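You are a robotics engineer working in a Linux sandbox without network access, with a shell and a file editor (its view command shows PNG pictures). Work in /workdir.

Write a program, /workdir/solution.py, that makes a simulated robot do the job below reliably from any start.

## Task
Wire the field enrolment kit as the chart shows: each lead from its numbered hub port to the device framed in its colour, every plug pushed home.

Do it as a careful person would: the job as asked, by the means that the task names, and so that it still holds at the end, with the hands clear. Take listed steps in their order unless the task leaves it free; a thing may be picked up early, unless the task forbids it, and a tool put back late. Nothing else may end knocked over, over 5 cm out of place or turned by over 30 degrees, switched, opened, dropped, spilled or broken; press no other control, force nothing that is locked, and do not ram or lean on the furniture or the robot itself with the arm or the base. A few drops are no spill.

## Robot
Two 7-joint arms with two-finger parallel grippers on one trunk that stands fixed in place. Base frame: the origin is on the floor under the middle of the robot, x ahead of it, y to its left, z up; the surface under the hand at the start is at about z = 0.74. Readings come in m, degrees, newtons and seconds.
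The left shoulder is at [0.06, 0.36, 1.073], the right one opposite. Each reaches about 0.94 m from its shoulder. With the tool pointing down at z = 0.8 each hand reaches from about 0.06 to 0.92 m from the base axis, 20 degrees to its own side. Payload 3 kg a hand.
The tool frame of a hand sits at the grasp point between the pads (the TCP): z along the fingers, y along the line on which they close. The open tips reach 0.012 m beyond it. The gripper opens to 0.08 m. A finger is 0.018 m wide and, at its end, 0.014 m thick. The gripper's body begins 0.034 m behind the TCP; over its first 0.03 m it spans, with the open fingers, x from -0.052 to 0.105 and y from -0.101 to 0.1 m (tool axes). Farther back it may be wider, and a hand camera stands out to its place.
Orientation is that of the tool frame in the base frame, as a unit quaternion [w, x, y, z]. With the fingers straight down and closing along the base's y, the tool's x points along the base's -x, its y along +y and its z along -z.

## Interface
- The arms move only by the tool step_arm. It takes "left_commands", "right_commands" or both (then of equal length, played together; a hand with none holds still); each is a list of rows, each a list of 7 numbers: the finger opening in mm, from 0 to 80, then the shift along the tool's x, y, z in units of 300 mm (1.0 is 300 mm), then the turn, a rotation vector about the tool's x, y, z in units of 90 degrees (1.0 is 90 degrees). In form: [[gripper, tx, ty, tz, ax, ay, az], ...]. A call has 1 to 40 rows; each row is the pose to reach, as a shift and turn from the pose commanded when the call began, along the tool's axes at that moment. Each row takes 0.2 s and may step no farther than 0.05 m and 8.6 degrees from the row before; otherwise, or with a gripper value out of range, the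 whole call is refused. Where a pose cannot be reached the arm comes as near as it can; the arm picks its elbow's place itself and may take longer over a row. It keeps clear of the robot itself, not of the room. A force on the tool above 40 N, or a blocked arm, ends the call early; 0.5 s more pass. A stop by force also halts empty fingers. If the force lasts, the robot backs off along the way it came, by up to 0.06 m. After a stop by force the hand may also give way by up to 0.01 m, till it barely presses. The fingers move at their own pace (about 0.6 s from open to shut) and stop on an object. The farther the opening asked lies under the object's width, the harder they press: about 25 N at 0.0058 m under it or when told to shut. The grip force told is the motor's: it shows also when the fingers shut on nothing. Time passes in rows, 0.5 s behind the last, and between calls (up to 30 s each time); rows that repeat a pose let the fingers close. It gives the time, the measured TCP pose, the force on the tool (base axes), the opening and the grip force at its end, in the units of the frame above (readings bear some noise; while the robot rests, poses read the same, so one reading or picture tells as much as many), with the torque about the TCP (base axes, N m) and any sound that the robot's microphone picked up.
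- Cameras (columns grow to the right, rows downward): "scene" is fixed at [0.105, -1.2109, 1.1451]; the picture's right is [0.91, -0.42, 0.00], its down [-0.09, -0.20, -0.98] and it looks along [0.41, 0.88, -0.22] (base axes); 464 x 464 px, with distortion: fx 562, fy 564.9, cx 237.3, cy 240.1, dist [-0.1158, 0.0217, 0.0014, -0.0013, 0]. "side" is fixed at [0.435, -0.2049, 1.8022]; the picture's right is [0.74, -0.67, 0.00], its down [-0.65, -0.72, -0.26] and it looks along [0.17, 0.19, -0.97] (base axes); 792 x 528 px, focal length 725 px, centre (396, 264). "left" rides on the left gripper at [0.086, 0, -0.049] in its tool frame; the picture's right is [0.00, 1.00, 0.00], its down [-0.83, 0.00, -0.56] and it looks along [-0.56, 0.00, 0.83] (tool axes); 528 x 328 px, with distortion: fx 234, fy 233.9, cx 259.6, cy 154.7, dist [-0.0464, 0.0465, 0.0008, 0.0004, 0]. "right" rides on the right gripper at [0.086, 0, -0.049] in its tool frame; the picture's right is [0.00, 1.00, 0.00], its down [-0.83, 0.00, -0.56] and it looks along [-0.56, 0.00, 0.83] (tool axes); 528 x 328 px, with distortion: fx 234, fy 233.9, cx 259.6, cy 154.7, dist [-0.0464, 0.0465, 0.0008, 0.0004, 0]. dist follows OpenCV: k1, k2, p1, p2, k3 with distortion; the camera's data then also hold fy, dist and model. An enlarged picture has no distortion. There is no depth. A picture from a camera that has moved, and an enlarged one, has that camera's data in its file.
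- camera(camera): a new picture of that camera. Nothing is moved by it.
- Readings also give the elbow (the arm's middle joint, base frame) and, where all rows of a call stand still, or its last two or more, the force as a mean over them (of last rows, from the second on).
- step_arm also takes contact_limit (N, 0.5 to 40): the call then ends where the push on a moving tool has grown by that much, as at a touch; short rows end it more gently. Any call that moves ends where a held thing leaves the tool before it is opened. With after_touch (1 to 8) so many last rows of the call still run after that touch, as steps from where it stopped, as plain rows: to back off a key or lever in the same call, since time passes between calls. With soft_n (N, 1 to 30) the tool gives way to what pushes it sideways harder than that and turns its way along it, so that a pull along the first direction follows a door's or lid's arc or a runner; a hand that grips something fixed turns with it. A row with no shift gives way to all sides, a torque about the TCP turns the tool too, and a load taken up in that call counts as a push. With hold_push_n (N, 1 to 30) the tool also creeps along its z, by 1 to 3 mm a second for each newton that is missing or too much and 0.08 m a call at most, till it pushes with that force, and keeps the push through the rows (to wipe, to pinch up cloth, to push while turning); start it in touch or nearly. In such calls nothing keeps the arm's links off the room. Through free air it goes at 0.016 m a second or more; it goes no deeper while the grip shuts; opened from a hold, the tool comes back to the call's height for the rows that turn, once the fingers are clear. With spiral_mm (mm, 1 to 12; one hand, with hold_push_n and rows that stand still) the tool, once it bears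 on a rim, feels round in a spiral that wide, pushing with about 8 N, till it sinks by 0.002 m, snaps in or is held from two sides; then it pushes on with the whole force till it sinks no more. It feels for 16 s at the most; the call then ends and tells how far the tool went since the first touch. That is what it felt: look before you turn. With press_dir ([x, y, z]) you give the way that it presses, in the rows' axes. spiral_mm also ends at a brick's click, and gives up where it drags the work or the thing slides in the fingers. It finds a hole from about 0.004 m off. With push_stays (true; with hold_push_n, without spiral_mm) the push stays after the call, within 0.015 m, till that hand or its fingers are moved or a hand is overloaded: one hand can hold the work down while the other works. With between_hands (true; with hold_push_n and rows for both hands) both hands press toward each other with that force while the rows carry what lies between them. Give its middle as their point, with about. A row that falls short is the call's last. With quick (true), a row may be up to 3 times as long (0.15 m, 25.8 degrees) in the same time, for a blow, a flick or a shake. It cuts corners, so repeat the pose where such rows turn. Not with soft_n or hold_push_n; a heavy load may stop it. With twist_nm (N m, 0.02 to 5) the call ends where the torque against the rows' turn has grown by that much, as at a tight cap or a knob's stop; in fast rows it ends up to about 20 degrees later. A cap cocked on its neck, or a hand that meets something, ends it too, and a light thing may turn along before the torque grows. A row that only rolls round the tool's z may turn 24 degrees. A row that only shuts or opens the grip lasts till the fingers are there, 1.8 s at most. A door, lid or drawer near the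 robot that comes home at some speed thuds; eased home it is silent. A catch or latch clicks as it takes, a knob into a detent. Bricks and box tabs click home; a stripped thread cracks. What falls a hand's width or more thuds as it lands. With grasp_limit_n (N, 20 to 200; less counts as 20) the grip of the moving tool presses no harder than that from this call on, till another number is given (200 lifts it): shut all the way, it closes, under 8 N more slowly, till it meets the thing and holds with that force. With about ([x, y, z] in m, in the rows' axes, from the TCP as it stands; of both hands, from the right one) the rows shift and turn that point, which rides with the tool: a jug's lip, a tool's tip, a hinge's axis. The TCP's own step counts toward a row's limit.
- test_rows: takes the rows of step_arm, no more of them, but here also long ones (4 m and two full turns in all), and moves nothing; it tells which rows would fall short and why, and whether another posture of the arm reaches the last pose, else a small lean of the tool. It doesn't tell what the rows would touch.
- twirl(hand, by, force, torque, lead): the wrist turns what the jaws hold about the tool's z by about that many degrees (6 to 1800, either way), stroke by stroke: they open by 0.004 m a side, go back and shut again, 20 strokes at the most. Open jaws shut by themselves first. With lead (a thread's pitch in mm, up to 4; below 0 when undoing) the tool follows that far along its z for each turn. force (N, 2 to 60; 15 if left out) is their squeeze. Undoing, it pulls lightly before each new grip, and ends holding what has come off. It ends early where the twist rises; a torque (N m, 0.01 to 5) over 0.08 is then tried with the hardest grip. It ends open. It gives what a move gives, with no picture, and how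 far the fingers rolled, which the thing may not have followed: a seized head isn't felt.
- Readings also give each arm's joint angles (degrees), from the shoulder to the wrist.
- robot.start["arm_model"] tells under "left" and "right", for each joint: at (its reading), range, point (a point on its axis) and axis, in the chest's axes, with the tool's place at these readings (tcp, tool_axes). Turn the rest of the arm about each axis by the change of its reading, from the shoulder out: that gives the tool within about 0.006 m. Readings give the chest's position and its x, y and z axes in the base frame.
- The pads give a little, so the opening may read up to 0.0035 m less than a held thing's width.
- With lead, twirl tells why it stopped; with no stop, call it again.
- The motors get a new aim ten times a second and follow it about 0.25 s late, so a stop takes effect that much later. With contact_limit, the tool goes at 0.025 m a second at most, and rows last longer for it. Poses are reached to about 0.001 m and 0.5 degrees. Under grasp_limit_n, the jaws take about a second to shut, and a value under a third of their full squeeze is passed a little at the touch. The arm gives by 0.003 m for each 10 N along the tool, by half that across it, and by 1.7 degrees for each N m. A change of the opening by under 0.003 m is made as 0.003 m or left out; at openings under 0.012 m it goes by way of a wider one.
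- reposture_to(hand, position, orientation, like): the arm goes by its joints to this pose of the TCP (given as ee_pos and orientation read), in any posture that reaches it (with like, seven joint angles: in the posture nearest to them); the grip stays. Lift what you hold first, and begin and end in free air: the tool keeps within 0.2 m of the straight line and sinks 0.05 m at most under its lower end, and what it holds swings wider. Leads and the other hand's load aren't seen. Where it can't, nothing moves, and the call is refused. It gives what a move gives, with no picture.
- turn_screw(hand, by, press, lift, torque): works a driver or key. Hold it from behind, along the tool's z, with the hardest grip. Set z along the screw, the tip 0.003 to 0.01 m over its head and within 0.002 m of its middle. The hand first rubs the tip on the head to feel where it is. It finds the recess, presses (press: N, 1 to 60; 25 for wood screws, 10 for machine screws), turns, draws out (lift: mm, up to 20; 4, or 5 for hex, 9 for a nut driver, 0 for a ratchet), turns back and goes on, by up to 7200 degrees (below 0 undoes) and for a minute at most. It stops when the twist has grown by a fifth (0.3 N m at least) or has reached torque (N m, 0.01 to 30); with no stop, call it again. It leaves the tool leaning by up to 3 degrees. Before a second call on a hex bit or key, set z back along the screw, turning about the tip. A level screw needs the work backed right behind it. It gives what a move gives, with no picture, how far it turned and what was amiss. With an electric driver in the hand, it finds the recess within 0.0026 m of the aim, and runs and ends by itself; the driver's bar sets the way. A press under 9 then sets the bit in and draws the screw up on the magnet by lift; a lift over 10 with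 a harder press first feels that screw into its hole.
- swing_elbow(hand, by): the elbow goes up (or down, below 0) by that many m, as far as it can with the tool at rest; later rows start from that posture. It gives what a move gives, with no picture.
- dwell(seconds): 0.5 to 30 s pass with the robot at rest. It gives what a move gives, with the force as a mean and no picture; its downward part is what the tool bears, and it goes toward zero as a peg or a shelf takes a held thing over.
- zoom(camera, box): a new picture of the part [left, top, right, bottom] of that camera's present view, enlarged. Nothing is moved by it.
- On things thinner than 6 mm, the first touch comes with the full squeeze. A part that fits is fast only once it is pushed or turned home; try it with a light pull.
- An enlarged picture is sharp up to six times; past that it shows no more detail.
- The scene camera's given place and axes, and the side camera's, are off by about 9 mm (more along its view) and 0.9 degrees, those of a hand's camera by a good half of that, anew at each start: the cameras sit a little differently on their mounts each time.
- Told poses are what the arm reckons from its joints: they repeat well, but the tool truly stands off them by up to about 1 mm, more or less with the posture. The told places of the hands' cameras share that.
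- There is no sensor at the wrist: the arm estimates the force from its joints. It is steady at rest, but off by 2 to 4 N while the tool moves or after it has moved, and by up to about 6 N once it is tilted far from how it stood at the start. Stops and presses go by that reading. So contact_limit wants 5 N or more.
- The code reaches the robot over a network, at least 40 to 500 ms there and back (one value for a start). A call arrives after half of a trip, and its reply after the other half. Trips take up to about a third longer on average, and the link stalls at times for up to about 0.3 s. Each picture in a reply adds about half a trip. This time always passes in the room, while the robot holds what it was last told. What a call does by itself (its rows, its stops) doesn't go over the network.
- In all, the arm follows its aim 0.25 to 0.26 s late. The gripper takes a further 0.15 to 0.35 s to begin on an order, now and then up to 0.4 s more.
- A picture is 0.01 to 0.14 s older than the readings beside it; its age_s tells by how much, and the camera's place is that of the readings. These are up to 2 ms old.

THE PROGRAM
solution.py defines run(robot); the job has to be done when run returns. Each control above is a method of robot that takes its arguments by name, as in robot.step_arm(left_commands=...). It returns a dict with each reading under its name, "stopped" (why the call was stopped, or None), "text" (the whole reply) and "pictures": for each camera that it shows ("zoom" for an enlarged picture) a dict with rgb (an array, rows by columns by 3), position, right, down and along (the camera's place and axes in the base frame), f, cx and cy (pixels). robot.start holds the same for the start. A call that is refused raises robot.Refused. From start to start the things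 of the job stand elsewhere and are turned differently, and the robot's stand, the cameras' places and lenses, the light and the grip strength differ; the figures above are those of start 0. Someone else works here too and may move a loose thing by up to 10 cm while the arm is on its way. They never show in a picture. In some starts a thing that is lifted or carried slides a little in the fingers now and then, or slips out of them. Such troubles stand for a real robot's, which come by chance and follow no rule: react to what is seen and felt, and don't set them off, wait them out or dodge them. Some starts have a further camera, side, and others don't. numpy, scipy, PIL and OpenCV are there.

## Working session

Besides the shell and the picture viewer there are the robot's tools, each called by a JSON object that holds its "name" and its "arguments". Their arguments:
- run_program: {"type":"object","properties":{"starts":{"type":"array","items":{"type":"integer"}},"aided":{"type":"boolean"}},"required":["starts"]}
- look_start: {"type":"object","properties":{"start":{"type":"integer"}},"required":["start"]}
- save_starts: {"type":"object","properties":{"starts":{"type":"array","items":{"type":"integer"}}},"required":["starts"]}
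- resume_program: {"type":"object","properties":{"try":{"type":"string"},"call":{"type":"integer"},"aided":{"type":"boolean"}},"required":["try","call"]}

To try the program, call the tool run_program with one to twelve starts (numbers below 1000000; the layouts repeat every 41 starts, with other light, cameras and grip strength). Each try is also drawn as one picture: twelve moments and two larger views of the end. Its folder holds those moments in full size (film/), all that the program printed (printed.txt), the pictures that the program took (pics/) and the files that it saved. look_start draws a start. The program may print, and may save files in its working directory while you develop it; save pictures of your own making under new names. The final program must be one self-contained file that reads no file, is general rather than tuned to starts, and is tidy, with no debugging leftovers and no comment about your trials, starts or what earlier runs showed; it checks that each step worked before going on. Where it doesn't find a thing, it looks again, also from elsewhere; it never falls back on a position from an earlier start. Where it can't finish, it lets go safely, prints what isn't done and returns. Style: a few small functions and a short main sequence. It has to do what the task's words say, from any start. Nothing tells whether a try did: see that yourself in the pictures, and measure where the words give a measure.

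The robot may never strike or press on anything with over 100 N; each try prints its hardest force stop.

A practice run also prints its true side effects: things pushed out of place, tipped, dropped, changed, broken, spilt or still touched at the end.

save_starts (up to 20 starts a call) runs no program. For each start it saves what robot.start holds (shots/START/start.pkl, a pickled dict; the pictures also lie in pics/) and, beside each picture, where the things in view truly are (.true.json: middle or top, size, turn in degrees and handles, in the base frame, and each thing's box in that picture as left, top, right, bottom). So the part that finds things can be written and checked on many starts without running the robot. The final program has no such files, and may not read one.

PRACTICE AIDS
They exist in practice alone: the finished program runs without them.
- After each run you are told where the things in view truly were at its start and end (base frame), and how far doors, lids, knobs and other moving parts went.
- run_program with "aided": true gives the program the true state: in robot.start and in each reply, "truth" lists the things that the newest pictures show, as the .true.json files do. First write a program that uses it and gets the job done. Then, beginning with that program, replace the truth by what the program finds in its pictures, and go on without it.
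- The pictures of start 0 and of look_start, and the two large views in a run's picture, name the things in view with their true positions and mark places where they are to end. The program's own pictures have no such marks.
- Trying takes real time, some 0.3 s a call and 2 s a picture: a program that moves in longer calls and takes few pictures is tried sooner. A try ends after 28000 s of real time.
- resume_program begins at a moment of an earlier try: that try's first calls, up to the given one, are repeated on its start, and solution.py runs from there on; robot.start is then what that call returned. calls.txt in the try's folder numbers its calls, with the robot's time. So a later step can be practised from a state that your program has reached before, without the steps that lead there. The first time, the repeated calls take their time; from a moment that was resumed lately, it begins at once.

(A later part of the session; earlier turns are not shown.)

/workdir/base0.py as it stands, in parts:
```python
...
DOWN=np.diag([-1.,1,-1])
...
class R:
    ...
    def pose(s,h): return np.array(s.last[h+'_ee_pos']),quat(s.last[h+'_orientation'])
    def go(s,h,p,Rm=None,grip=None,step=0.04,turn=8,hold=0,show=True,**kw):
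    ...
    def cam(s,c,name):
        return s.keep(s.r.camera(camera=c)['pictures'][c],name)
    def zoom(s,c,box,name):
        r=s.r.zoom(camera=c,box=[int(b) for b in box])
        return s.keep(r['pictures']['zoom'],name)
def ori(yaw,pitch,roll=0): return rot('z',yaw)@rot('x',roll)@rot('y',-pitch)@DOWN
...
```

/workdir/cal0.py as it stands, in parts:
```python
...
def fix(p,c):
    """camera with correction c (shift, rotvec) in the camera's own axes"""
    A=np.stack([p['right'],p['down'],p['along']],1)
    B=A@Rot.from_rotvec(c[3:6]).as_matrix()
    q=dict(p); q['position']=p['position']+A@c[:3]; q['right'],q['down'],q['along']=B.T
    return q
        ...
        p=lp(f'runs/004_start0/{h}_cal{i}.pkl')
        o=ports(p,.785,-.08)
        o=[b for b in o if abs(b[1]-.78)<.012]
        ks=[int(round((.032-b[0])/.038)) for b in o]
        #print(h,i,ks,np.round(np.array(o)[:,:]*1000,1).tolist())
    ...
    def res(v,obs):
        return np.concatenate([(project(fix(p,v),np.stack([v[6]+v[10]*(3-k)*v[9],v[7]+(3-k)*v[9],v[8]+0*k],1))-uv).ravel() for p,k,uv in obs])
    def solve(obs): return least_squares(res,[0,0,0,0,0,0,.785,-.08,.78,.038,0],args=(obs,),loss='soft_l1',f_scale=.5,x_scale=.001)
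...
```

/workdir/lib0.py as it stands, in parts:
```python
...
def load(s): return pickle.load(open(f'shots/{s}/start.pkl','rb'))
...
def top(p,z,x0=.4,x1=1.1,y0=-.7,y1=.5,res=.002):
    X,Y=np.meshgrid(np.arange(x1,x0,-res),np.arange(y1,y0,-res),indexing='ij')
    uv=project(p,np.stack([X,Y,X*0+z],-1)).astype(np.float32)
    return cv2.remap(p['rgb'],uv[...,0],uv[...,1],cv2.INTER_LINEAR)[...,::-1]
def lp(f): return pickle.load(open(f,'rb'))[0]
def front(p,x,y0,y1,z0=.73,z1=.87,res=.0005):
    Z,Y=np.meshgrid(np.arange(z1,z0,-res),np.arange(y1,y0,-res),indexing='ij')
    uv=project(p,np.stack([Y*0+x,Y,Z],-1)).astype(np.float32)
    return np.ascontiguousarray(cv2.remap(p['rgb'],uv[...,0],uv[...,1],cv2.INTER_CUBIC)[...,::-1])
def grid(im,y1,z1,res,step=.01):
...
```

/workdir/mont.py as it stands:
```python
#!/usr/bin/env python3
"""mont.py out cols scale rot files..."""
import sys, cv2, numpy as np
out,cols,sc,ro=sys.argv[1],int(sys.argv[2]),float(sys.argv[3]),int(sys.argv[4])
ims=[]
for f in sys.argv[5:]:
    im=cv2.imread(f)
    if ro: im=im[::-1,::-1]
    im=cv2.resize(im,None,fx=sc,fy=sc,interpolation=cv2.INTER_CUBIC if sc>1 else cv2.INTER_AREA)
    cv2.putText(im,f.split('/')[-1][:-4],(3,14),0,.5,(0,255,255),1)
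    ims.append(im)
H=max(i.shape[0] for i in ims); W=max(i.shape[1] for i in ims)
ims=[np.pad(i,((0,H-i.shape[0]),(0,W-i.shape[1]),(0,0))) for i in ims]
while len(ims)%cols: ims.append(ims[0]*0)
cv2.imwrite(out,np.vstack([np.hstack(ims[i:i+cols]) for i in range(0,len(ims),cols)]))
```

```bash
cd /workdir && sed -i 's/(.032-b\[0\])/(.014-b[0])/; s/ports(p,.785,-.08)/ports(p,.785,-.1)/' cal0.py && sed -i 's/^if __name__.*/np.set_printoptions(suppress=True,linewidth=160)\n&/' cal0.py && sed -i 's/for p,k,uv in obs\])/for p,k,uv in obs]+[[(v[9]-.038)*1e5]])/' cal0.py && python3 cal0.py
```

```text
[[  18.7  782.7    6.8    6.4]
 [ -18.3  782.3   13.2    5.6]
 [ -55.3  781.7   13.2    6. ]
 [ -92.5  781.1   13.2    5.6]
 [-129.5  780.8   13.2    5.6]
 [-166.8  780.2   15.2    6. ]
 [-203.9  779.8   13.2    9.2]]
right [  -5.8    -0.16   -4.38    6.11   -7.73   -7.7   784.18 -100.11  780.09   38.      2.98] rms 0.4448367511491599
[0, 1, 2, 3, 4] [ -4.62  -0.69  -3.99   6.32 -11.29  -5.21 784.1  -99.74 779.42  38.     7.41]
[0, 1, 2, 3, 4, 9] [ -5.2   -0.86  -3.97   5.53  -8.78  -6.93 784.14 -99.76 779.41  38.     4.65]
[1, 2, 3, 4, 5, 6] [  -4.77   -0.62   -4.39    4.67  -12.59   -2.87  784.05 -100.12  780.11   38.      9.85]
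[3, 4, 5, 6, 7, 8, 9, 10] [  -8.19    0.4    -3.94    6.38   -7.8    -7.65  784.8  -102.5   780.26   38.      3.12]
[[  16.5  773.6    7.2    7.2]
 [ -23.4  774.1   14.4    6.8]
 [ -63.2  774.5   14.4    6.8]
 [-102.6  774.9   14.4    6.4]
 [-141.6  775.3   14.     6.4]]
left [   0.94    2.61    5.34   -3.58   -9.      5.26  784.79 -100.06  779.44   38.     -2.51] rms 0.25395978067496167
[0, 1, 2, 3, 4] [   0.66    1.88    5.44   -5.17   -8.06    5.42  784.79 -100.19  779.03   38.     -2.59]
[0, 1, 2, 3, 4, 9] [   1.08    2.26    5.5    -3.44   -9.6     5.64  784.73 -100.11  779.03   38.     -1.9 ]
[1, 2, 3, 4, 5, 6] [   1.01    2.17    5.2    -5.47   -9.83    7.86  784.53 -100.13  779.32   38.      1.02]
[3, 4, 5, 6, 7, 8, 9, 10] [   0.84    3.15    5.8    -3.24   -9.23    5.18  785.36 -100.21  779.54   38.     -2.59]
```

```bash
cd /workdir && python3 -c "
from cal0 import *
C=pickle.load(open('cal0.pkl','rb'))
ims=[]
for n,(P,z) in enumerate([((.607,-.451),.746),((.531,-.299),.7455),((.694,-.372),.7465)]):
    p=fix(lp(f'runs/004_start0/plug{n}.pkl'),C['right'])
    im=np.ascontiguousarray(top(p,z+.004,P[0]-.018,P[0]+.018,P[1]-.035,P[1]+.035,.0001))[:360,:700]
    im=np.ascontiguousarray(im)
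    for k in range(0,700,50): cv2.line(im,(k,0),(k,15),(0,255,255)); cv2.putText(im,str(k//10-35),(k,28),0,.4,(0,255,255))
    for k in range(30,360,50): cv2.line(im,(0,k),(15,k),(0,255,255)); cv2.putText(im,str(k//10-18),(16,k),0,.4,(0,255,255))
    ims.append(im)
ims.append(im*0)
cv2.imwrite('v/m2.png',np.vstack([np.hstack(ims[:2]),np.hstack(ims[2:])]))
R='runs/003_start0/'
x=.7845
ims=[grid(front(fix(lp(R+n+'.pkl'),C['left' if n[0]=='b' else 'right']),x,y1-.4,y1),y1,.87,.0005)[:280,:800] for n,y1 in [('b0',.32),('b1',.28),('a2',.08),('a0',-.2)]]
cv2.imwrite('v/m.png',np.vstack([np.hstack(ims[i:i+2]) for i in range(0,4,2)]))
"
```

```text
(no output)
```

View /workdir/v/m.png

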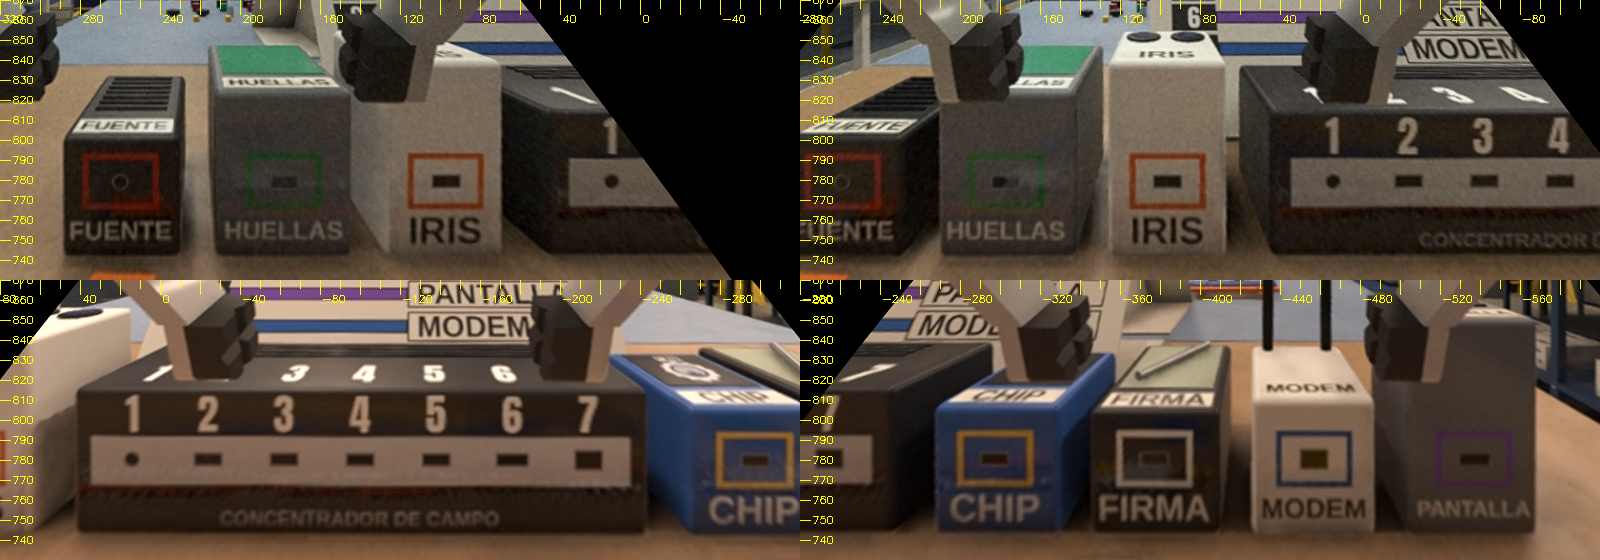

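View /workdir/v/m2.png

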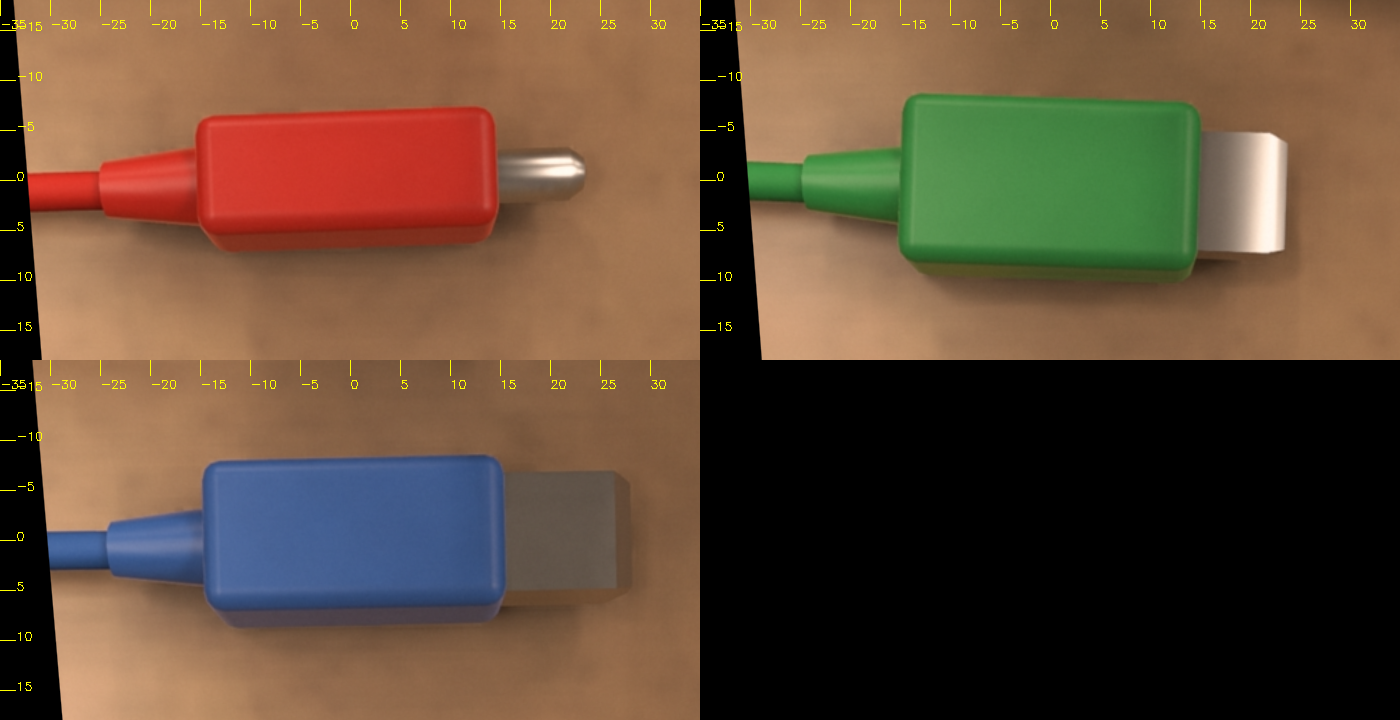

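```bash
cd /workdir && cat >> base0.py <<'E'
def say(L):
    skip=('t:','left_','right_','chest','left joints','right joints')
    for l in L['text'].split('\n'):
        if not l.startswith(skip): print('   >',l)
def tcp_for(centre,head,pitch,back,lift=.001):
    """TCP pose that grips a plug lying with this middle and heading"""
    a=np.radians(head); th=np.radians(pitch)
    z=.74+lift+.012*np.cos(th)+.009*np.sin(th)
    return np.array([centre[0]-back*np.cos(a),centre[1]-back*np.sin(a),z]),ori(head,pitch)
def tr(L,name):
    print('   T',[ (t['centre'],t.get('yaw'),t.get('tilt'),t.get('foot_top_z')) for t in L.get('truth',[]) if t['name']==name])
E
cat base0.py > solution.py; cat >> solution.py <<'E'
def run(robot):
    r=R(robot); h='right'
    r.go('left',[0.45,0.45,1.05],DOWN)
    pitch=15; back=.006
    p,Rm=tcp_for((.640,.058),99,pitch,back)
    L=robot.test_rows(right_commands=[[80,0,0,0,0,0,0],[80,-2,1,.5,0,0,0],[80,0,0,0,0,0,-1.6]]); print({k:v for k,v in L.items() if k!='pictures'})
    r.go(h,p+[0,0,.06],Rm,grip=30,hold=1)
    r.cam(h,'pre')
    r.go(h,p+[0,0,.01],Rm,hold=1)
    r.go(h,p,Rm,step=.004,hold=1)
    r.cam(h,'down')
    L=r.go(h,p,Rm,grip=0,hold=4); say(L)
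    r.zoom(h,[200,165,330,246],'held0')
    r.go(h,p+[0,0,.04],Rm,hold=1)
    r.zoom(h,[200,165,330,246],'held1')
    e=p[2]-.7455; face=.7845; reach=back+.015+.009
    q=np.array([face-reach-.012,-.138,.78+e])
    r.go(h,q+[-.04,0,0],ori(0,pitch),hold=1)
    r.zoom(h,[200,165,330,246],'held2'); r.cam('side','side1')
    r.go(h,q,ori(0,pitch),hold=2)
    r.cam(h,'near0'); r.zoom(h,[200,165,330,246],'near1'); r.zoom('scene',[250,230,370,350],'near2')
    L=r.go(h,q+[.024,0,0],ori(0,pitch),step=.002,contact_limit=7); say(L)
    r.zoom(h,[200,165,330,246],'touch1'); r.zoom('scene',[270,240,350,320],'touch2')
    d=(ori(0,pitch).T@[1,0,0]).tolist()
    L=r.last=robot.step_arm(right_commands=[[0,0,0,0,0,0,0]]*10,hold_push_n=22,spiral_mm=4,press_dir=d); say(L); print(L['right_ee_pos'],L['right_ft_force'],L['t'])
    r.zoom(h,[200,165,330,246],'home1'); r.zoom('scene',[270,240,350,320],'home2')
    p=r.pose(h)[0]
    r.go(h,p,grip=24,hold=4)
    r.go(h,p+[-.01,0,.05],hold=1)
    L=r.cam(h,'after'); r.zoom('scene',[270,240,350,320],'after2'); r.cam('side','side2')
E
```

```text
(no output)
```

{"name": "run_program", "arguments": {"starts": [0], "aided": true}}

```text
start 0: the program ran to its end; ended at 40 s after 29 calls; force stops 0; side effects: none; picture: runs/006_start0/film.png
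truly, at the start (base frame, m): red lead middle [0.596, -0.178, 0.743]; red plug middle [0.572, 0.092, 0.746], turned 15.0 degrees; red plug middle [0.607, -0.451, 0.746], turned -178.0 degrees; green lead middle [0.574, -0.031, 0.743]; green plug middle [0.613, 0.239, 0.745], turned -6.0 degrees; green plug middle [0.531, -0.299, 0.745], turned 178.0 degrees; orange lead middle [0.753, -0.018, 0.743]; orange plug middle [0.759, 0.254, 0.745], turned -2.0 degrees; orange plug middle [0.742, -0.291, 0.748], turned 175.0 degrees; yellow lead middle [0.693, -0.207, 0.743]; yellow plug middle [0.64, 0.058, 0.745], turned 9.0 degrees; yellow plug middle [0.738, -0.471, 0.745], turned 175.0 degrees; white lead middle [0.743, -0.09, 0.743]; white plug middle [0.735, 0.182, 0.745], turned 2.0 degrees; white plug middle [0.752, -0.363, 0.745], turned -179.0 degrees; blue lead middle [0.694, -0.1, 0.744]
truly, at the end (base frame, m): red lead middle [0.596, -0.178, 0.743]; red plug middle [0.572, 0.092, 0.746], turned 15.0 degrees; red plug middle [0.607, -0.451, 0.746], turned -178.0 degrees; green lead middle [0.574, -0.031, 0.743]; green plug middle [0.613, 0.239, 0.745], turned -6.0 degrees; green plug middle [0.531, -0.299, 0.745], turned 178.0 degrees; orange lead middle [0.753, -0.018, 0.743]; orange plug middle [0.759, 0.254, 0.745], turned -2.0 degrees; orange plug middle [0.742, -0.291, 0.748], turned 175.0 degrees; yellow lead middle [0.692, -0.247, 0.751]; yellow plug middle [0.765, -0.138, 0.781], turned -91.0 degrees; yellow plug middle [0.74, -0.479, 0.745], turned 178.0 degrees; white lead middle [0.743, -0.09, 0.743]; white plug middle [0.735, 0.182, 0.745], turned 2.0 degrees; white plug middle [0.752, -0.363, 0.745], turned -179.0 degrees; blue lead middle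 [0.693, -0.1, 0.744]
.64, 0.058, 0.745], 'size': [0.017, 0.011, 0.049], 'yaw': 9.0, 'tilt': 90, 'foot_top_z': [0.74, 0.751]}, {'name': 'yellow plug', 'centre': [0.738, -0.471, 0.745], 'size': [0.017, 0.011, 0.049], 'yaw': 175.0, 'tilt': 90, 'foot_top_z': [0.74, 0.751]}, {'name': 'white lead', 'centre': [0.743, -0.09, 0.743], 'corners': [[0.752, -0.34, 0.745], [0.752, -0.34, 0.745], [0.736, 0.16, 0.745], [0.736, 0.16, 0.745]], 'top_z': 0.746}, {'name': 'white plug', 'centre': [0.735, 0.182, 0.745], 'size': [0.017, 0.011, 0.049], 'yaw': 2.0, 'tilt': 90, 'foot_top_z': [0.74, 0.751]}, {'name': 'white plug', 'centre': [0.752, -0.363, 0.745], 'size': [0.017, 0.011, 0.049], 'yaw': -179.0, 'tilt': 90, 'foot_top_z': [0.74, 0.751]}, {'name': 'blue lead', 'centre': [0.694, -0.1, 0.744], 'corners': [[0.694, -0.35, 0.746], [0.694, -0.35, 0.746], [0.695, 0.15, 0.746], [0.695, 0.15, 0.746]], 'top_z': 0.747}]}
go right [0.6409 0.0521 0.8149] -> [0.6405, 0.0529, 0.8153] F [1.6, 0.9, -3.5] open 0.0299 0.0 None t 5.8 [] 2.6
go right [0.6409 0.0521 0.7649] -> [0.641, 0.0523, 0.7649] F [0.8, 0.4, -0.4] open 0.0299 0.1 None t 7.0 [] 0.9
go right [0.6409 0.0521 0.7549] -> [0.6408, 0.0522, 0.7549] F [-0.8, -0.9, -0.4] open 0.0299 0.1 None t 8.4 [] 1.0
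go right [0.6409 0.0521 0.7549] -> [0.641, 0.052, 0.7549] F [-0.4, -0.2, -0.3] open 0.0163 24.9 None t 10.0 [] 2.1
go right [0.6409 0.0521 0.7949] -> [0.641, 0.051, 0.7944] F [0.2, -0.1, -1.5] open 0.0163 24.7 None t 11.3 [] 3.4
go right [ 0.7025 -0.138   0.7894] -> [0.7035, -0.1371, 0.7905] F [-0.8, 1.3, 0.8] open 0.0163 25.2 None t 14.7 [] 12.4
go right [ 0.7425 -0.138   0.7894] -> [0.7415, -0.138, 0.7888] F [0.3, -1.0, -0.6] open 0.0163 24.7 None t 16.1 [] 3.2
go right [ 0.7665 -0.138   0.7894] -> [0.7565, -0.1381, 0.7889] F [1.8, -0.2, 0.0] open 0.0163 24.5 stopped in row 10 (right hand): the force on the tool changed by as much as was asked; the commanded pose now lies on the row's line, as far along as the tool got t 19.0 [] 7.9
   > stopped in row 10 (right hand): the force on the tool changed by as much as was asked; the commanded pose now lies on the row's line, as far along as the tool got
   > the right tool went since the first touch: [0.0028, -0.0001, 0.0022]
[0.7594, -0.1381, 0.791] [-2.1, 2.7, -12.1] 36.1
go right [ 0.7594 -0.1381  0.791 ] -> [0.7595, -0.1382, 0.7913] F [2.8, -2.8, -1.6] open 0.0243 0.0 None t 38.5 [] 2.4
go right [ 0.7494 -0.1381  0.841 ] -> [0.752, -0.1408, 0.8477] F [-0.1, 1.0, -0.9] open 0.0243 0.0 None t 39.6 [] 0.7
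```

```bash
cd /workdir; R=runs/006_start0; grep -m1 -n "fall\|reach" $R/printed.txt | cut -c1-900; ./mont.py v/m.png 3 1 1 $R/{pre,down,held0,held1,held2,near0,near1,touch1,home1,after}.png; ./mont.py v/m2.png 3 .9 0 $R/{near2,touch2,home2,after2}.png;  ./mont.py v/m3.png 2 1 0 $R/{side1,side2}.png
```

```text
2:{'stopped': None, 'text': 'right hand would fall short: row 2, 3 (row 2: the arm is stretched; short by 0.316 m and 0.0 degrees; another posture of the arm reaches the last pose)', 'right hand would fall short': 'row 2, 3 (row 2: the arm is stretched; short by 0.316 m and 0.0 degrees; another posture of the arm reaches the last pose)', 'truth': [{'name': 'red lead', 'centre': [0.596, -0.178, 0.743], 'corners': [[0.607, -0.428, 0.746], [0.607, -0.428, 0.746], [0.578, 0.07, 0.746], [0.578, 0.07, 0.746]], 'top_z': 0.747}, {'name': 'red plug', 'centre': [0.572, 0.092, 0.746], 'size': [0.012, 0.012, 0.05], 'yaw': 15.0, 'tilt': 89, 'foot_top_z': [0.74, 0.752]}, {'name': 'red plug', 'centre': [0.607, -0.451, 0.746], 'size': [0.012, 0.012, 0.05], 'yaw': -178.0, 'tilt': 90, 'foot_top_z': [0.74, 0.752]}, {'name': 'green lead', 'centre': [0.574, -0.031, 0.743], 'corners': [[0.532, -0.277, 0.745],
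```

View /workdir/v/m.png

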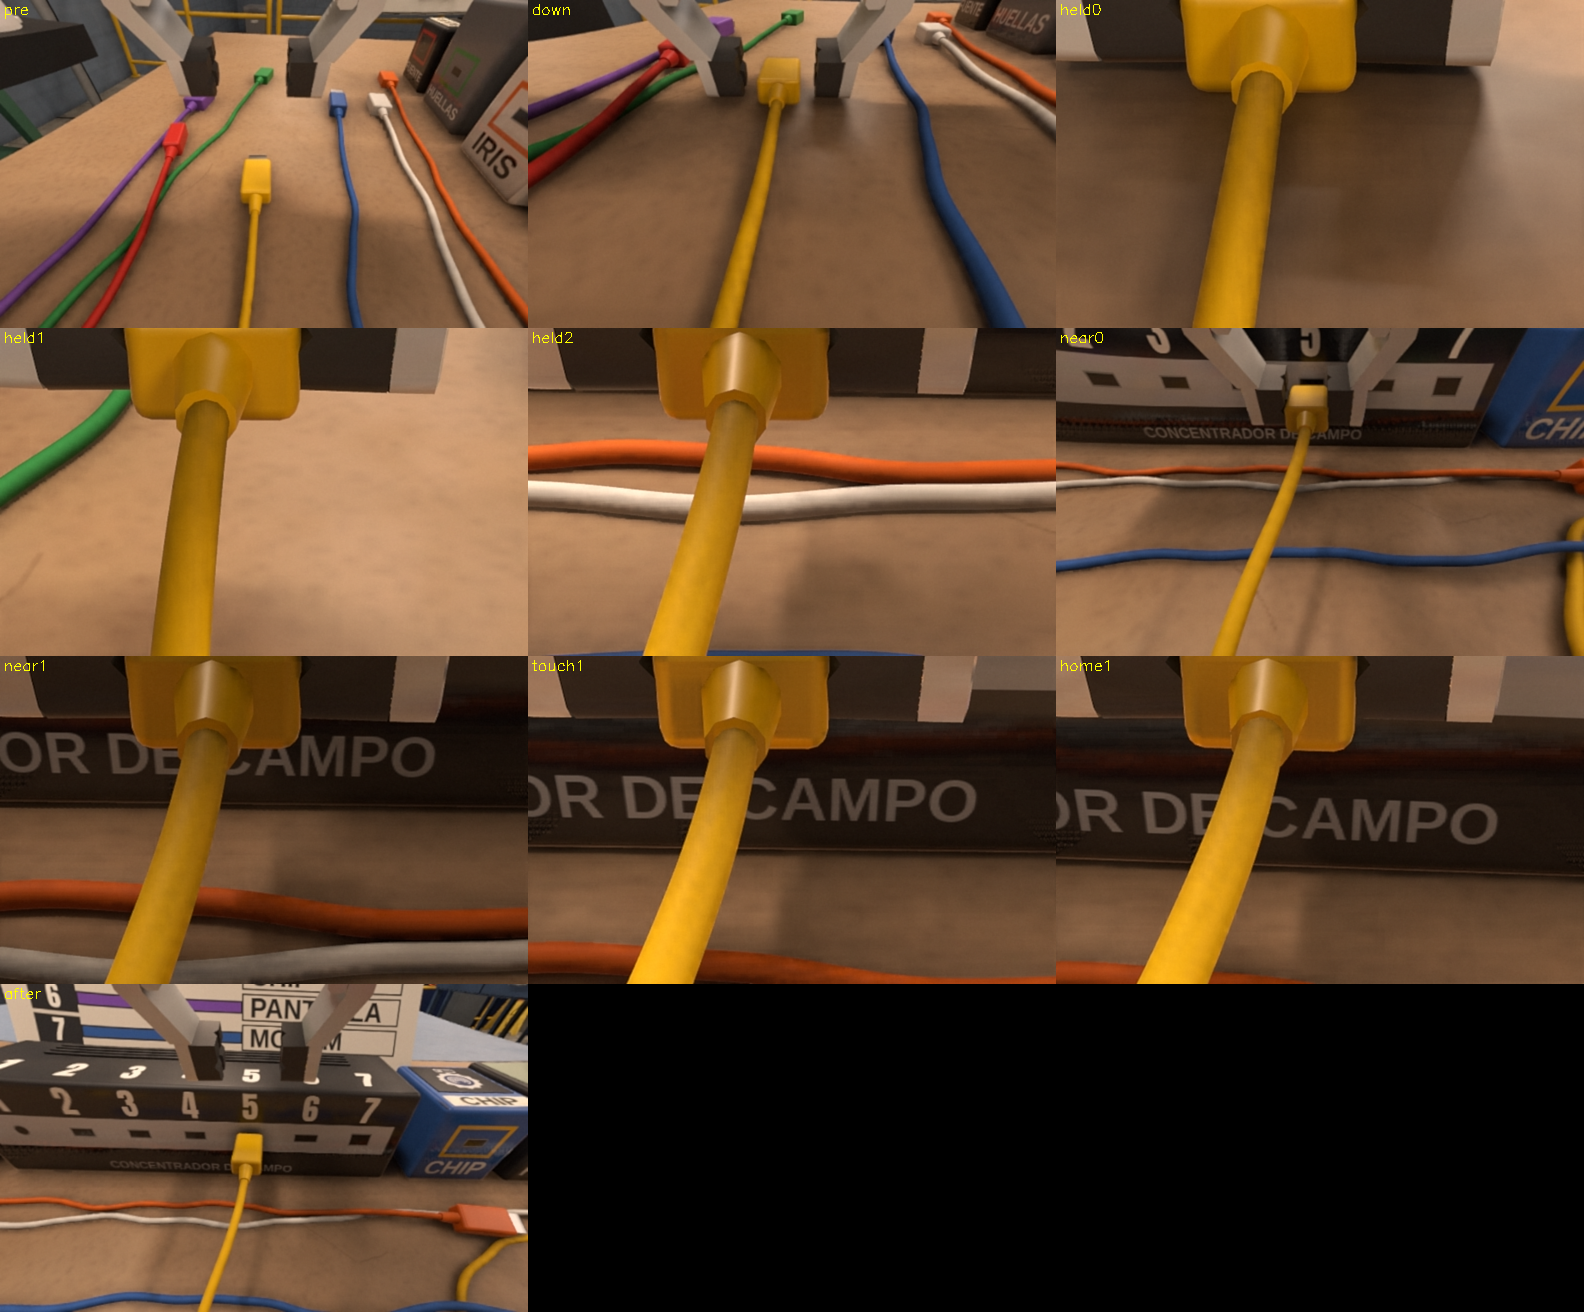

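View /workdir/v/m2.png

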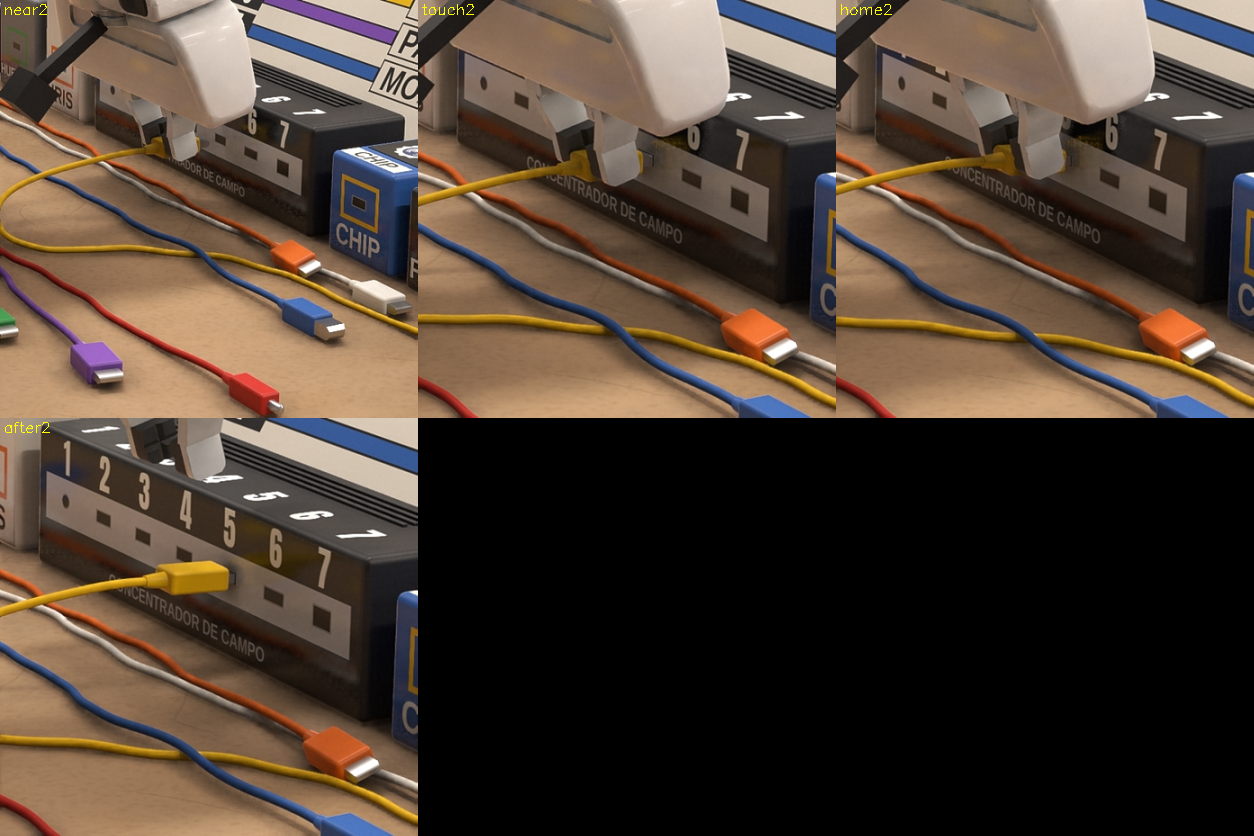

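```bash
cd /workdir && cat runs/006_start0/calls.txt | tr '\n' ';'; cat base0.py > solution.py; cat >> solution.py <<'E'
def run(robot):
    r=R(robot); h='right'; r.grip[h]=0
    Rm=ori(0,15); d=(Rm.T@[1,0,0])
    for k in range(7):
        L=r.last=robot.step_arm(right_commands=[[0,*(d*.002/.3),0,0,0]]*3); say(L)
        print(k,L['right_ee_pos'],L['right_orientation'],L['right_ft_force'],L['right_torque'],L['right_opening'],L['t'])
        if k in(2,4,6):
            L=robot.camera(camera='right'); tr(L,'yellow plug')
            r.zoom(h,[220,210,310,266],f'p{k}');r.zoom('scene',[285,255,335,305],f's{k}')
    for k in range(10):
        L=r.last=robot.step_arm(right_commands=[[0,*(-d*.002/.3),0,0,0]]*3); say(L)
        print(k,L['right_ee_pos'],L['right_orientation'],L['right_ft_force'],L['right_torque'],L['right_opening'],L['t'])
    L=robot.camera(camera='right'); tr(L,'yellow plug')
E
```

```text
1 2.4 s step_arm;2 2.4 s test_rows;3 5.8 s step_arm;4 5.8 s camera;5 7.0 s step_arm;6 8.4 s step_arm;7 8.4 s camera;8 10.0 s step_arm;9 10.1 s zoom;10 11.3 s step_arm;11 11.3 s zoom;12 14.7 s step_arm;13 14.8 s zoom;14 14.9 s camera;15 16.1 s step_arm;16 16.1 s camera;17 16.2 s zoom;18 16.3 s zoom;19 19.0 s step_arm;20 19.0 s zoom;21 19.1 s zoom;22 36.1 s step_arm;23 36.2 s zoom;24 36.3 s zoom;25 38.5 s step_arm;26 39.6 s step_arm;27 39.7 s camera;28 39.8 s zoom;29 39.9 s camera;
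```

{"name": "resume_program", "arguments": {"try": "runs/006_start0", "call": 19, "aided": true}}

```text
start 0: the program ran to its end; ended at 40 s after 27 calls; force stops 0; side effects: ek yellow lead a is still touched; picture: runs/007_start0/film.png
truly, at the start (base frame, m): red lead middle [0.596, -0.178, 0.743]; red plug middle [0.572, 0.092, 0.746], turned 15.0 degrees; red plug middle [0.607, -0.451, 0.746], turned -178.0 degrees; green lead middle [0.574, -0.031, 0.743]; green plug middle [0.613, 0.239, 0.745], turned -6.0 degrees; green plug middle [0.531, -0.299, 0.745], turned 178.0 degrees; orange lead middle [0.753, -0.018, 0.743]; orange plug middle [0.759, 0.254, 0.745], turned -2.0 degrees; orange plug middle [0.742, -0.291, 0.748], turned 175.0 degrees; yellow lead middle [0.693, -0.207, 0.743]; yellow plug middle [0.64, 0.058, 0.745], turned 9.0 degrees; yellow plug middle [0.738, -0.471, 0.745], turned 175.0 degrees; white lead middle [0.743, -0.09, 0.743]; white plug middle [0.735, 0.182, 0.745], turned 2.0 degrees; white plug middle [0.752, -0.363, 0.745], turned -179.0 degrees; blue lead middle [0.694, -0.1, 0.744]
truly, at the end (base frame, m): red lead middle [0.596, -0.178, 0.743]; red plug middle [0.572, 0.092, 0.746], turned 15.0 degrees; red plug middle [0.607, -0.451, 0.746], turned -178.0 degrees; green lead middle [0.574, -0.031, 0.743]; green plug middle [0.613, 0.239, 0.745], turned -6.0 degrees; green plug middle [0.531, -0.299, 0.745], turned 178.0 degrees; orange lead middle [0.753, -0.018, 0.743]; orange plug middle [0.759, 0.254, 0.745], turned -2.0 degrees; orange plug middle [0.742, -0.291, 0.748], turned 175.0 degrees; yellow lead middle [0.689, -0.247, 0.75]; yellow plug middle [0.757, -0.138,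 0.781], turned -90.0 degrees; yellow plug middle [0.74, -0.479, 0.745], turned 178.0 degrees; white lead middle [0.743, -0.09, 0.743]; white plug middle [0.735, 0.182, 0.745], turned 2.0 degrees; white plug middle [0.752, -0.363, 0.745], turned -179.0 degrees; blue lead middle [0.693, -0.1, 0.744]
0 [0.7565, -0.1379, 0.789] [0.126, 0.0, 0.992, -0.002] [-5.7, -1.5, 2.3] [-0.07, 0.2, -0.01] 0.0163 20.1
1 [0.7574, -0.1381, 0.7891] [0.126, 0.0, 0.992, -0.002] [-6.9, -1.3, 2.7] [-0.04, 0.23, -0.05] 0.0163 21.3
2 [0.7582, -0.1379, 0.7886] [0.128, 0.002, 0.992, 0.0] [-11.3, -2.1, 3.7] [-0.02, 0.22, -0.07] 0.0163 22.4
   T [([0.765, -0.138, 0.78], -90.0, 90, [0.774, 0.786]), ([0.74, -0.479, 0.745], 178.0, 90, [0.74, 0.751])]
3 [0.761, -0.1381, 0.7887] [0.129, 0.001, 0.992, 0.0] [-7.2, -1.4, 2.7] [-0.08, 0.32, -0.07] 0.0163 23.9
   > heard: snap
4 [0.7629, -0.138, 0.7889] [0.129, 0.001, 0.992, 0.0] [-8.9, -1.8, 3.3] [-0.07, 0.33, -0.06] 0.0163 25.1
   T [([0.769, -0.138, 0.78], -90.0, 90, [0.774, 0.786]), ([0.74, -0.479, 0.745], 178.0, 90, [0.74, 0.751])]
5 [0.7629, -0.138, 0.7889] [0.128, 0.001, 0.992, 0.0] [-15.4, -2.9, 4.9] [-0.08, 0.32, -0.05] 0.0163 26.5
6 [0.7629, -0.138, 0.7889] [0.127, 0.0, 0.992, -0.001] [-22.6, -4.0, 6.8] [-0.09, 0.29, -0.05] 0.0163 27.6
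   T [([0.769, -0.138, 0.78], -90.0, 90, [0.774, 0.786]), ([0.74, -0.479, 0.745], 178.0, 90, [0.74, 0.751])]
0 [0.7629, -0.138, 0.7889] [0.127, 0.0, 0.992, 0.0] [-15.1, -2.8, 4.9] [-0.09, 0.4, -0.06] 0.0163 29.1
1 [0.7629, -0.138, 0.7889] [0.128, 0.0, 0.992, 0.0] [-7.9, -1.5, 2.9] [-0.07, 0.37, -0.03] 0.0163 30.2
2 [0.7629, -0.138, 0.7888] [0.13, 0.001, 0.992, 0.001] [-1.0, -0.1, 1.0] [-0.06, 0.33, -0.03] 0.0163 31.4
3 [0.7628, -0.138, 0.7888] [0.131, 0.001, 0.991, 0.001] [2.1, 0.0, 0.2] [-0.07, 0.3, -0.02] 0.0163 32.5
4 [0.7628, -0.138, 0.7887] [0.132, 0.001, 0.991, 0.001] [10.4, 1.6, -3.3] [-0.03, 0.28, -0.01] 0.0163 33.7
5 [0.7608, -0.1384, 0.7885] [0.132, 0.001, 0.991, 0.001] [11.6, 0.9, -3.9] [0.0, 0.38, -0.01] 0.0163 34.8
6 [0.7592, -0.1385, 0.7886] [0.132, 0.001, 0.991, 0.002] [12.4, 1.7, -4.5] [0.03, 0.4, 0.03] 0.0163 36.0
   > heard: pop
7 [0.7544, -0.1386, 0.7887] [0.13, 0.002, 0.992, 0.001] [1.8, 1.2, -0.5] [-0.09, 0.36, -0.03] 0.0163 37.1
8 [0.7523, -0.1378, 0.7886] [0.132, 0.001, 0.991, 0.001] [2.6, 0.4, 0.0] [0.1, 0.29, -0.02] 0.0163 38.3
9 [0.7505, -0.1379, 0.7894] [0.132, 0.001, 0.991, 0.001] [3.0, 0.8, -0.6] [-0.07, 0.26, -0.07] 0.0163 39.5
   T [([0.757, -0.138, 0.781], -90.0, 90, [0.775, 0.786]), ([0.74, -0.479, 0.745], 178.0, 90, [0.74, 0.751])]
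```

```bash
cd /workdir && cat > base1.py <<'E'
import numpy as np, cv2, pickle, time
from scipy.spatial.transform import Rotation as Rot
DOWN=np.diag([-1.,1,-1])
def rot(ax,deg): return Rot.from_euler(ax,deg,degrees=True).as_matrix()
def quat(q): return Rot.from_quat([q[1],q[2],q[3],q[0]]).as_matrix()
def ori(yaw,pitch,roll=0): return rot('z',yaw)@rot('x',roll)@rot('y',-pitch)@DOWN
def angles(R):
    a=Rot.from_matrix(R@DOWN).as_euler('ZXY',degrees=True); return [a[0],-a[2],a[1]]
def say(L):
    skip=('t:','left_','right_','chest','left joints','right joints')
    for l in L['text'].split('\n'):
        if not l.startswith(skip): print('   >',l[:110])
class H:
    def __init__(s,robot,name):
        s.r=robot; s.h=name; s.L=robot.start; s.grip=s.L[name+'_opening']*1000; s.sync()
    def meas(s): return np.array([*s.L[s.h+'_ee_pos'],*angles(quat(s.L[s.h+'_orientation']))])
    def sync(s): s.cmd=s.meas()
    def go(s,*ways,grip=None,step=.045,hold=0,show=True,**kw):
        if grip is not None: s.grip=grip
        p0,R0=s.cmd[:3],ori(*s.cmd[3:]); a=s.cmd; path=[]
        for w in ways:
            b=a.copy(); b[:len(w)]=w
            n=int(max(1,np.ceil(np.linalg.norm(b[:3]-a[:3])/step),np.ceil(np.linalg.norm(b[3:]-a[3:])/8)))
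            path+=[a+(b-a)*k/n for k in range(1,n+1)]; a=b
        path+=[a]*hold
        rows=[[float(v) for v in [s.grip,*(R0.T@(q[:3]-p0)/.3),*(Rot.from_matrix(R0.T@ori(*q[3:])).as_rotvec(degrees=True)/90)]] for q in path]
        t=time.time(); L=s.L=s.r.step_arm(**{s.h+'_commands':rows},**kw); s.cmd=a
        if L['stopped']: s.sync()
        if show:
            print(s.h,np.round(a,4).tolist(),'err',np.round((s.meas()-a)*[1e3,1e3,1e3,1,1,1],1).tolist(),'F',L[s.h+'_ft_force'],'open',L[s.h+'_opening'],'t',L['t'],round(time.time()-t,1)); say(L)
        return L
    def by(s,d,**k): return s.go(s.cmd[:3]+d,**k)
    def keep(s,p,name):
        pickle.dump((p,{k:v for k,v in s.L.items() if k!='pictures'}),open(name+'.pkl','wb'))
        cv2.imwrite(name+'.png',p['rgb'][...,::-1]); return p
    def cam(s,name,c=None):
        c=c or s.h; s.P=s.r.camera(camera=c); return s.keep(s.P['pictures'][c],name)
    def zoom(s,box,name,c=None):
        s.P=s.r.zoom(camera=c or s.h,box=[int(b) for b in box]); return s.keep(s.P['pictures']['zoom'],name)
    def tr(s,name):
        print('   T',name,[(t['centre'],t.get('yaw'),t.get('tilt'),t.get('foot_top_z')) for t in s.P.get('truth',[]) if t['name']==name])
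E
cat base1.py > solution.py; cat >> solution.py <<'E'
def drag(a,P,pitch,to,name,tag,off=0.,extra=.0015):
    th=np.radians(pitch); low=np.array([.012*np.sin(th)-.009*np.cos(th),0,-.012*np.cos(th)-.009*np.sin(th)])
    p=np.array([P[0]+off,P[1],.751])-low
    a.go([*(p+[0,0,.06]),0,pitch],p+[0,0,.008],grip=0,hold=1)
    a.go(p-[0,0,.013],step=.003,contact_limit=6)
    a.by([0,0,-extra],hold=2)
    a.cam(tag+'0')
    a.by([to-P[0],0,0],step=.012,hold=1)
    a.cam(tag+'1'); a.tr(name)
    a.by([0,0,.08],hold=1)
    a.cam(tag+'2'); a.tr(name)
def run(robot):
    l,r=H(robot,'left'),H(robot,'right')
    l.go([.6,.36,.8,0,30],grip=0); l.go([.6,.36,.75],step=.003,contact_limit=6)
    l.go([.6,.36,.79,0,24]); l.go([.6,.36,.75],step=.003,contact_limit=6)
    l.go([.6,.36,.85,0,20])
    drag(l,(.759,.254),24,.665,'orange plug','a',off=0.002)
    drag(l,(.735,.182),22,.665,'white plug','b',off=0.005)
    l.go([.55,.35,1.0,0,0])
    drag(r,(.738,-.471),20,.665,'yellow plug','c',off=0.0)
    drag(r,(.752,-.363),10,.665,'white plug','d',off=0.004)
    drag(r,(.742,-.291),15,.665,'orange plug','e',off=0.004)
    r.go([.60,-.33,1.0,0,-15],grip=80); r.cam('sr');  l.go([.6,.2,1.0,0,-15],grip=80); l.cam('sl')
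E
```

```text
(no output)
```

{"name": "run_program", "arguments": {"starts": [0], "aided": true}}

```text
start 0: the program ran to its end; ended at 60 s after 50 calls; force stops 0; side effects: none; picture: runs/008_start0/film.png
truly, at the start (base frame, m): red lead middle [0.596, -0.178, 0.743]; red plug middle [0.572, 0.092, 0.746], turned 15.0 degrees; red plug middle [0.607, -0.451, 0.746], turned -178.0 degrees; green lead middle [0.574, -0.031, 0.743]; green plug middle [0.613, 0.239, 0.745], turned -6.0 degrees; green plug middle [0.531, -0.299, 0.745], turned 178.0 degrees; orange lead middle [0.753, -0.018, 0.743]; orange plug middle [0.759, 0.254, 0.745], turned -2.0 degrees; orange plug middle [0.742, -0.291, 0.748], turned 175.0 degrees; yellow lead middle [0.693, -0.207, 0.743]; yellow plug middle [0.64, 0.058, 0.745], turned 9.0 degrees; yellow plug middle [0.738, -0.471, 0.745], turned 175.0 degrees; white lead middle [0.743, -0.09, 0.743]; white plug middle [0.735, 0.182, 0.745], turned 2.0 degrees; white plug middle [0.752, -0.363, 0.745], turned -179.0 degrees; blue lead middle [0.694, -0.1, 0.744]
truly, at the end (base frame, m): red lead middle [0.596, -0.178, 0.743]; red plug middle [0.572, 0.092, 0.746], turned 15.0 degrees; red plug middle [0.607, -0.451, 0.746], turned -178.0 degrees; green lead middle [0.574, -0.031, 0.743]; green plug middle [0.613, 0.239, 0.745], turned -6.0 degrees; green plug middle [0.531, -0.299, 0.745], turned 178.0 degrees; orange lead middle [0.722, -0.027, 0.744]; orange plug middle [0.75, 0.241, 0.745], turned 2.0 degrees; orange plug middle [0.661, -0.291, 0.745], turned 173.0 degrees; yellow lead middle [0.659, -0.21, 0.743]; yellow plug middle [0.64, 0.059, 0.745], turned 8.0 degrees; yellow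 plug middle [0.723, -0.464, 0.745], turned -147.0 degrees; white lead middle [0.706, -0.093, 0.743]; white plug middle [0.725, 0.178, 0.745], turned 4.0 degrees; white plug middle [0.677, -0.362, 0.745], turned -175.0 degrees; blue lead middle [0.672, -0.099, 0.744]
6686, -0.4705, 0.844, 0.2258, 19.8101, -0.0394] err [-0.2, 0.4, -0.1, 0.0, 0.0, 0.0] F [-0.6, 1.7, -0.1] open 0.0 t 39.7 0.7
   T yellow plug [([0.64, 0.058, 0.745], 9.0, 90, [0.74, 0.751]), ([0.733, -0.473, 0.745], 174.0, 90, [0.74, 0.751])]
right [0.7628, -0.363, 0.7724, 0.0, 10.0, -0.0394] err [0.6, 0.2, 0.4, -0.2, 0.4, 0.1] F [1.6, 0.8, 0.8] open 0.0 t 41.8 1.2
right [0.7628, -0.363, 0.7514, 0.0, 10.0, -0.0394] err [0.7, 0.1, 13.2, -0.2, 0.3, 0.1] F [1.6, 0.1, -1.9] open 0.0 t 43.6 3.9
   > stopped in row 6 (right hand): the force on the tool changed by as much as was asked; the commanded pose now l
right [0.7635, -0.3629, 0.7631, -0.2282, 10.3266, 0.0206] err [0.1, 0.2, 1.3, 0.0, 0.1, 0.0] F [0.7, 0.1, 1.6] open 0.0 t 44.8 2.2
right [0.6765, -0.3629, 0.7631, -0.2282, 10.3266, 0.0206] err [-0.3, 0.2, 0.1, 0.0, 0.1, 0.0] F [1.3, -0.4, 0.2] open 0.0 t 47.2 7.7
   T white plug [([0.725, 0.182, 0.745], 4.0, 90, [0.74, 0.751]), ([0.742, -0.362, 0.745], 174.0, 90, [0.74, 0.751])]
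right [0.6765, -0.3629, 0.8431, -0.2282, 10.3266, 0.0206] err [-0.3, 0.5, 0.4, 0.0, 0.1, 0.0] F [1.7, -0.8, -1.8] open 0.0 t 48.5 0.7
   T white plug [([0.725, 0.182, 0.745], 4.0, 90, [0.74, 0.751]), ([0.742, -0.362, 0.745], 174.0, 90, [0.74, 0.751])]
right [0.7516, -0.291, 0.7729, 0.0, 15.0, 0.0206] err [-0.3, -0.5, 0.2, 0.1, -0.1, -0.0] F [-1.5, 1.1, -2.0] open 0.0 t 50.3 1.1
right [0.7516, -0.291, 0.7519, 0.0, 15.0, 0.0206] err [0.5, -0.4, 6.0, 0.1, -0.1, -0.0] F [-2.3, 0.7, -0.3] open 0.0 t 52.5 6.7
   > stopped in row 8 (right hand): the force on the tool changed by as much as was asked; the commanded pose now l
right [0.7521, -0.2914, 0.7564, 0.1136, 14.9319, -0.0149] err [-0.3, 0.2, 1.3, 0.0, 0.0, 0.0] F [-2.8, 0.4, 3.7] open 0.0 t 53.6 4.7
right [0.6751, -0.2914, 0.7564, 0.1136, 14.9319, -0.0149] err [-0.9, 0.7, 1.2, 0.1, 0.0, -0.0] F [1.2, -1.4, 2.1] open 0.0 t 55.9 13.5
   T orange plug [([0.75, 0.241, 0.745], 2.0, 90, [0.74, 0.751]), ([0.658, -0.289, 0.746], 179.0, 90, [0.74, 0.751])]
right [0.6751, -0.2914, 0.8364, 0.1136, 14.9319, -0.0149] err [-0.9, 0.9, -0.1, 0.1, -0.0, -0.0] F [0.6, -1.5, -0.4] open 0.0 t 57.1 3.3
   T orange plug [([0.75, 0.241, 0.745], 2.0, 90, [0.74, 0.751]), ([0.661, -0.291, 0.745], 173.0, 90, [0.74, 0.751])]
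right [0.6, -0.33, 1.0, 0.0, -15.0, -0.0149] err [-0.6, 0.4, -0.1, 0.1, 0.3, 0.1] F [-0.4, -0.1, -0.9] open 0.08 t 58.8 0.8
left [0.6, 0.2, 1.0, 0.0, -15.0, 0.247] err [0.8, 1.1, 0.3, 0.3, 0.1, -0.1] F [1.6, 2.5, 1.0] open 0.0797 t 60.2 0.7
```

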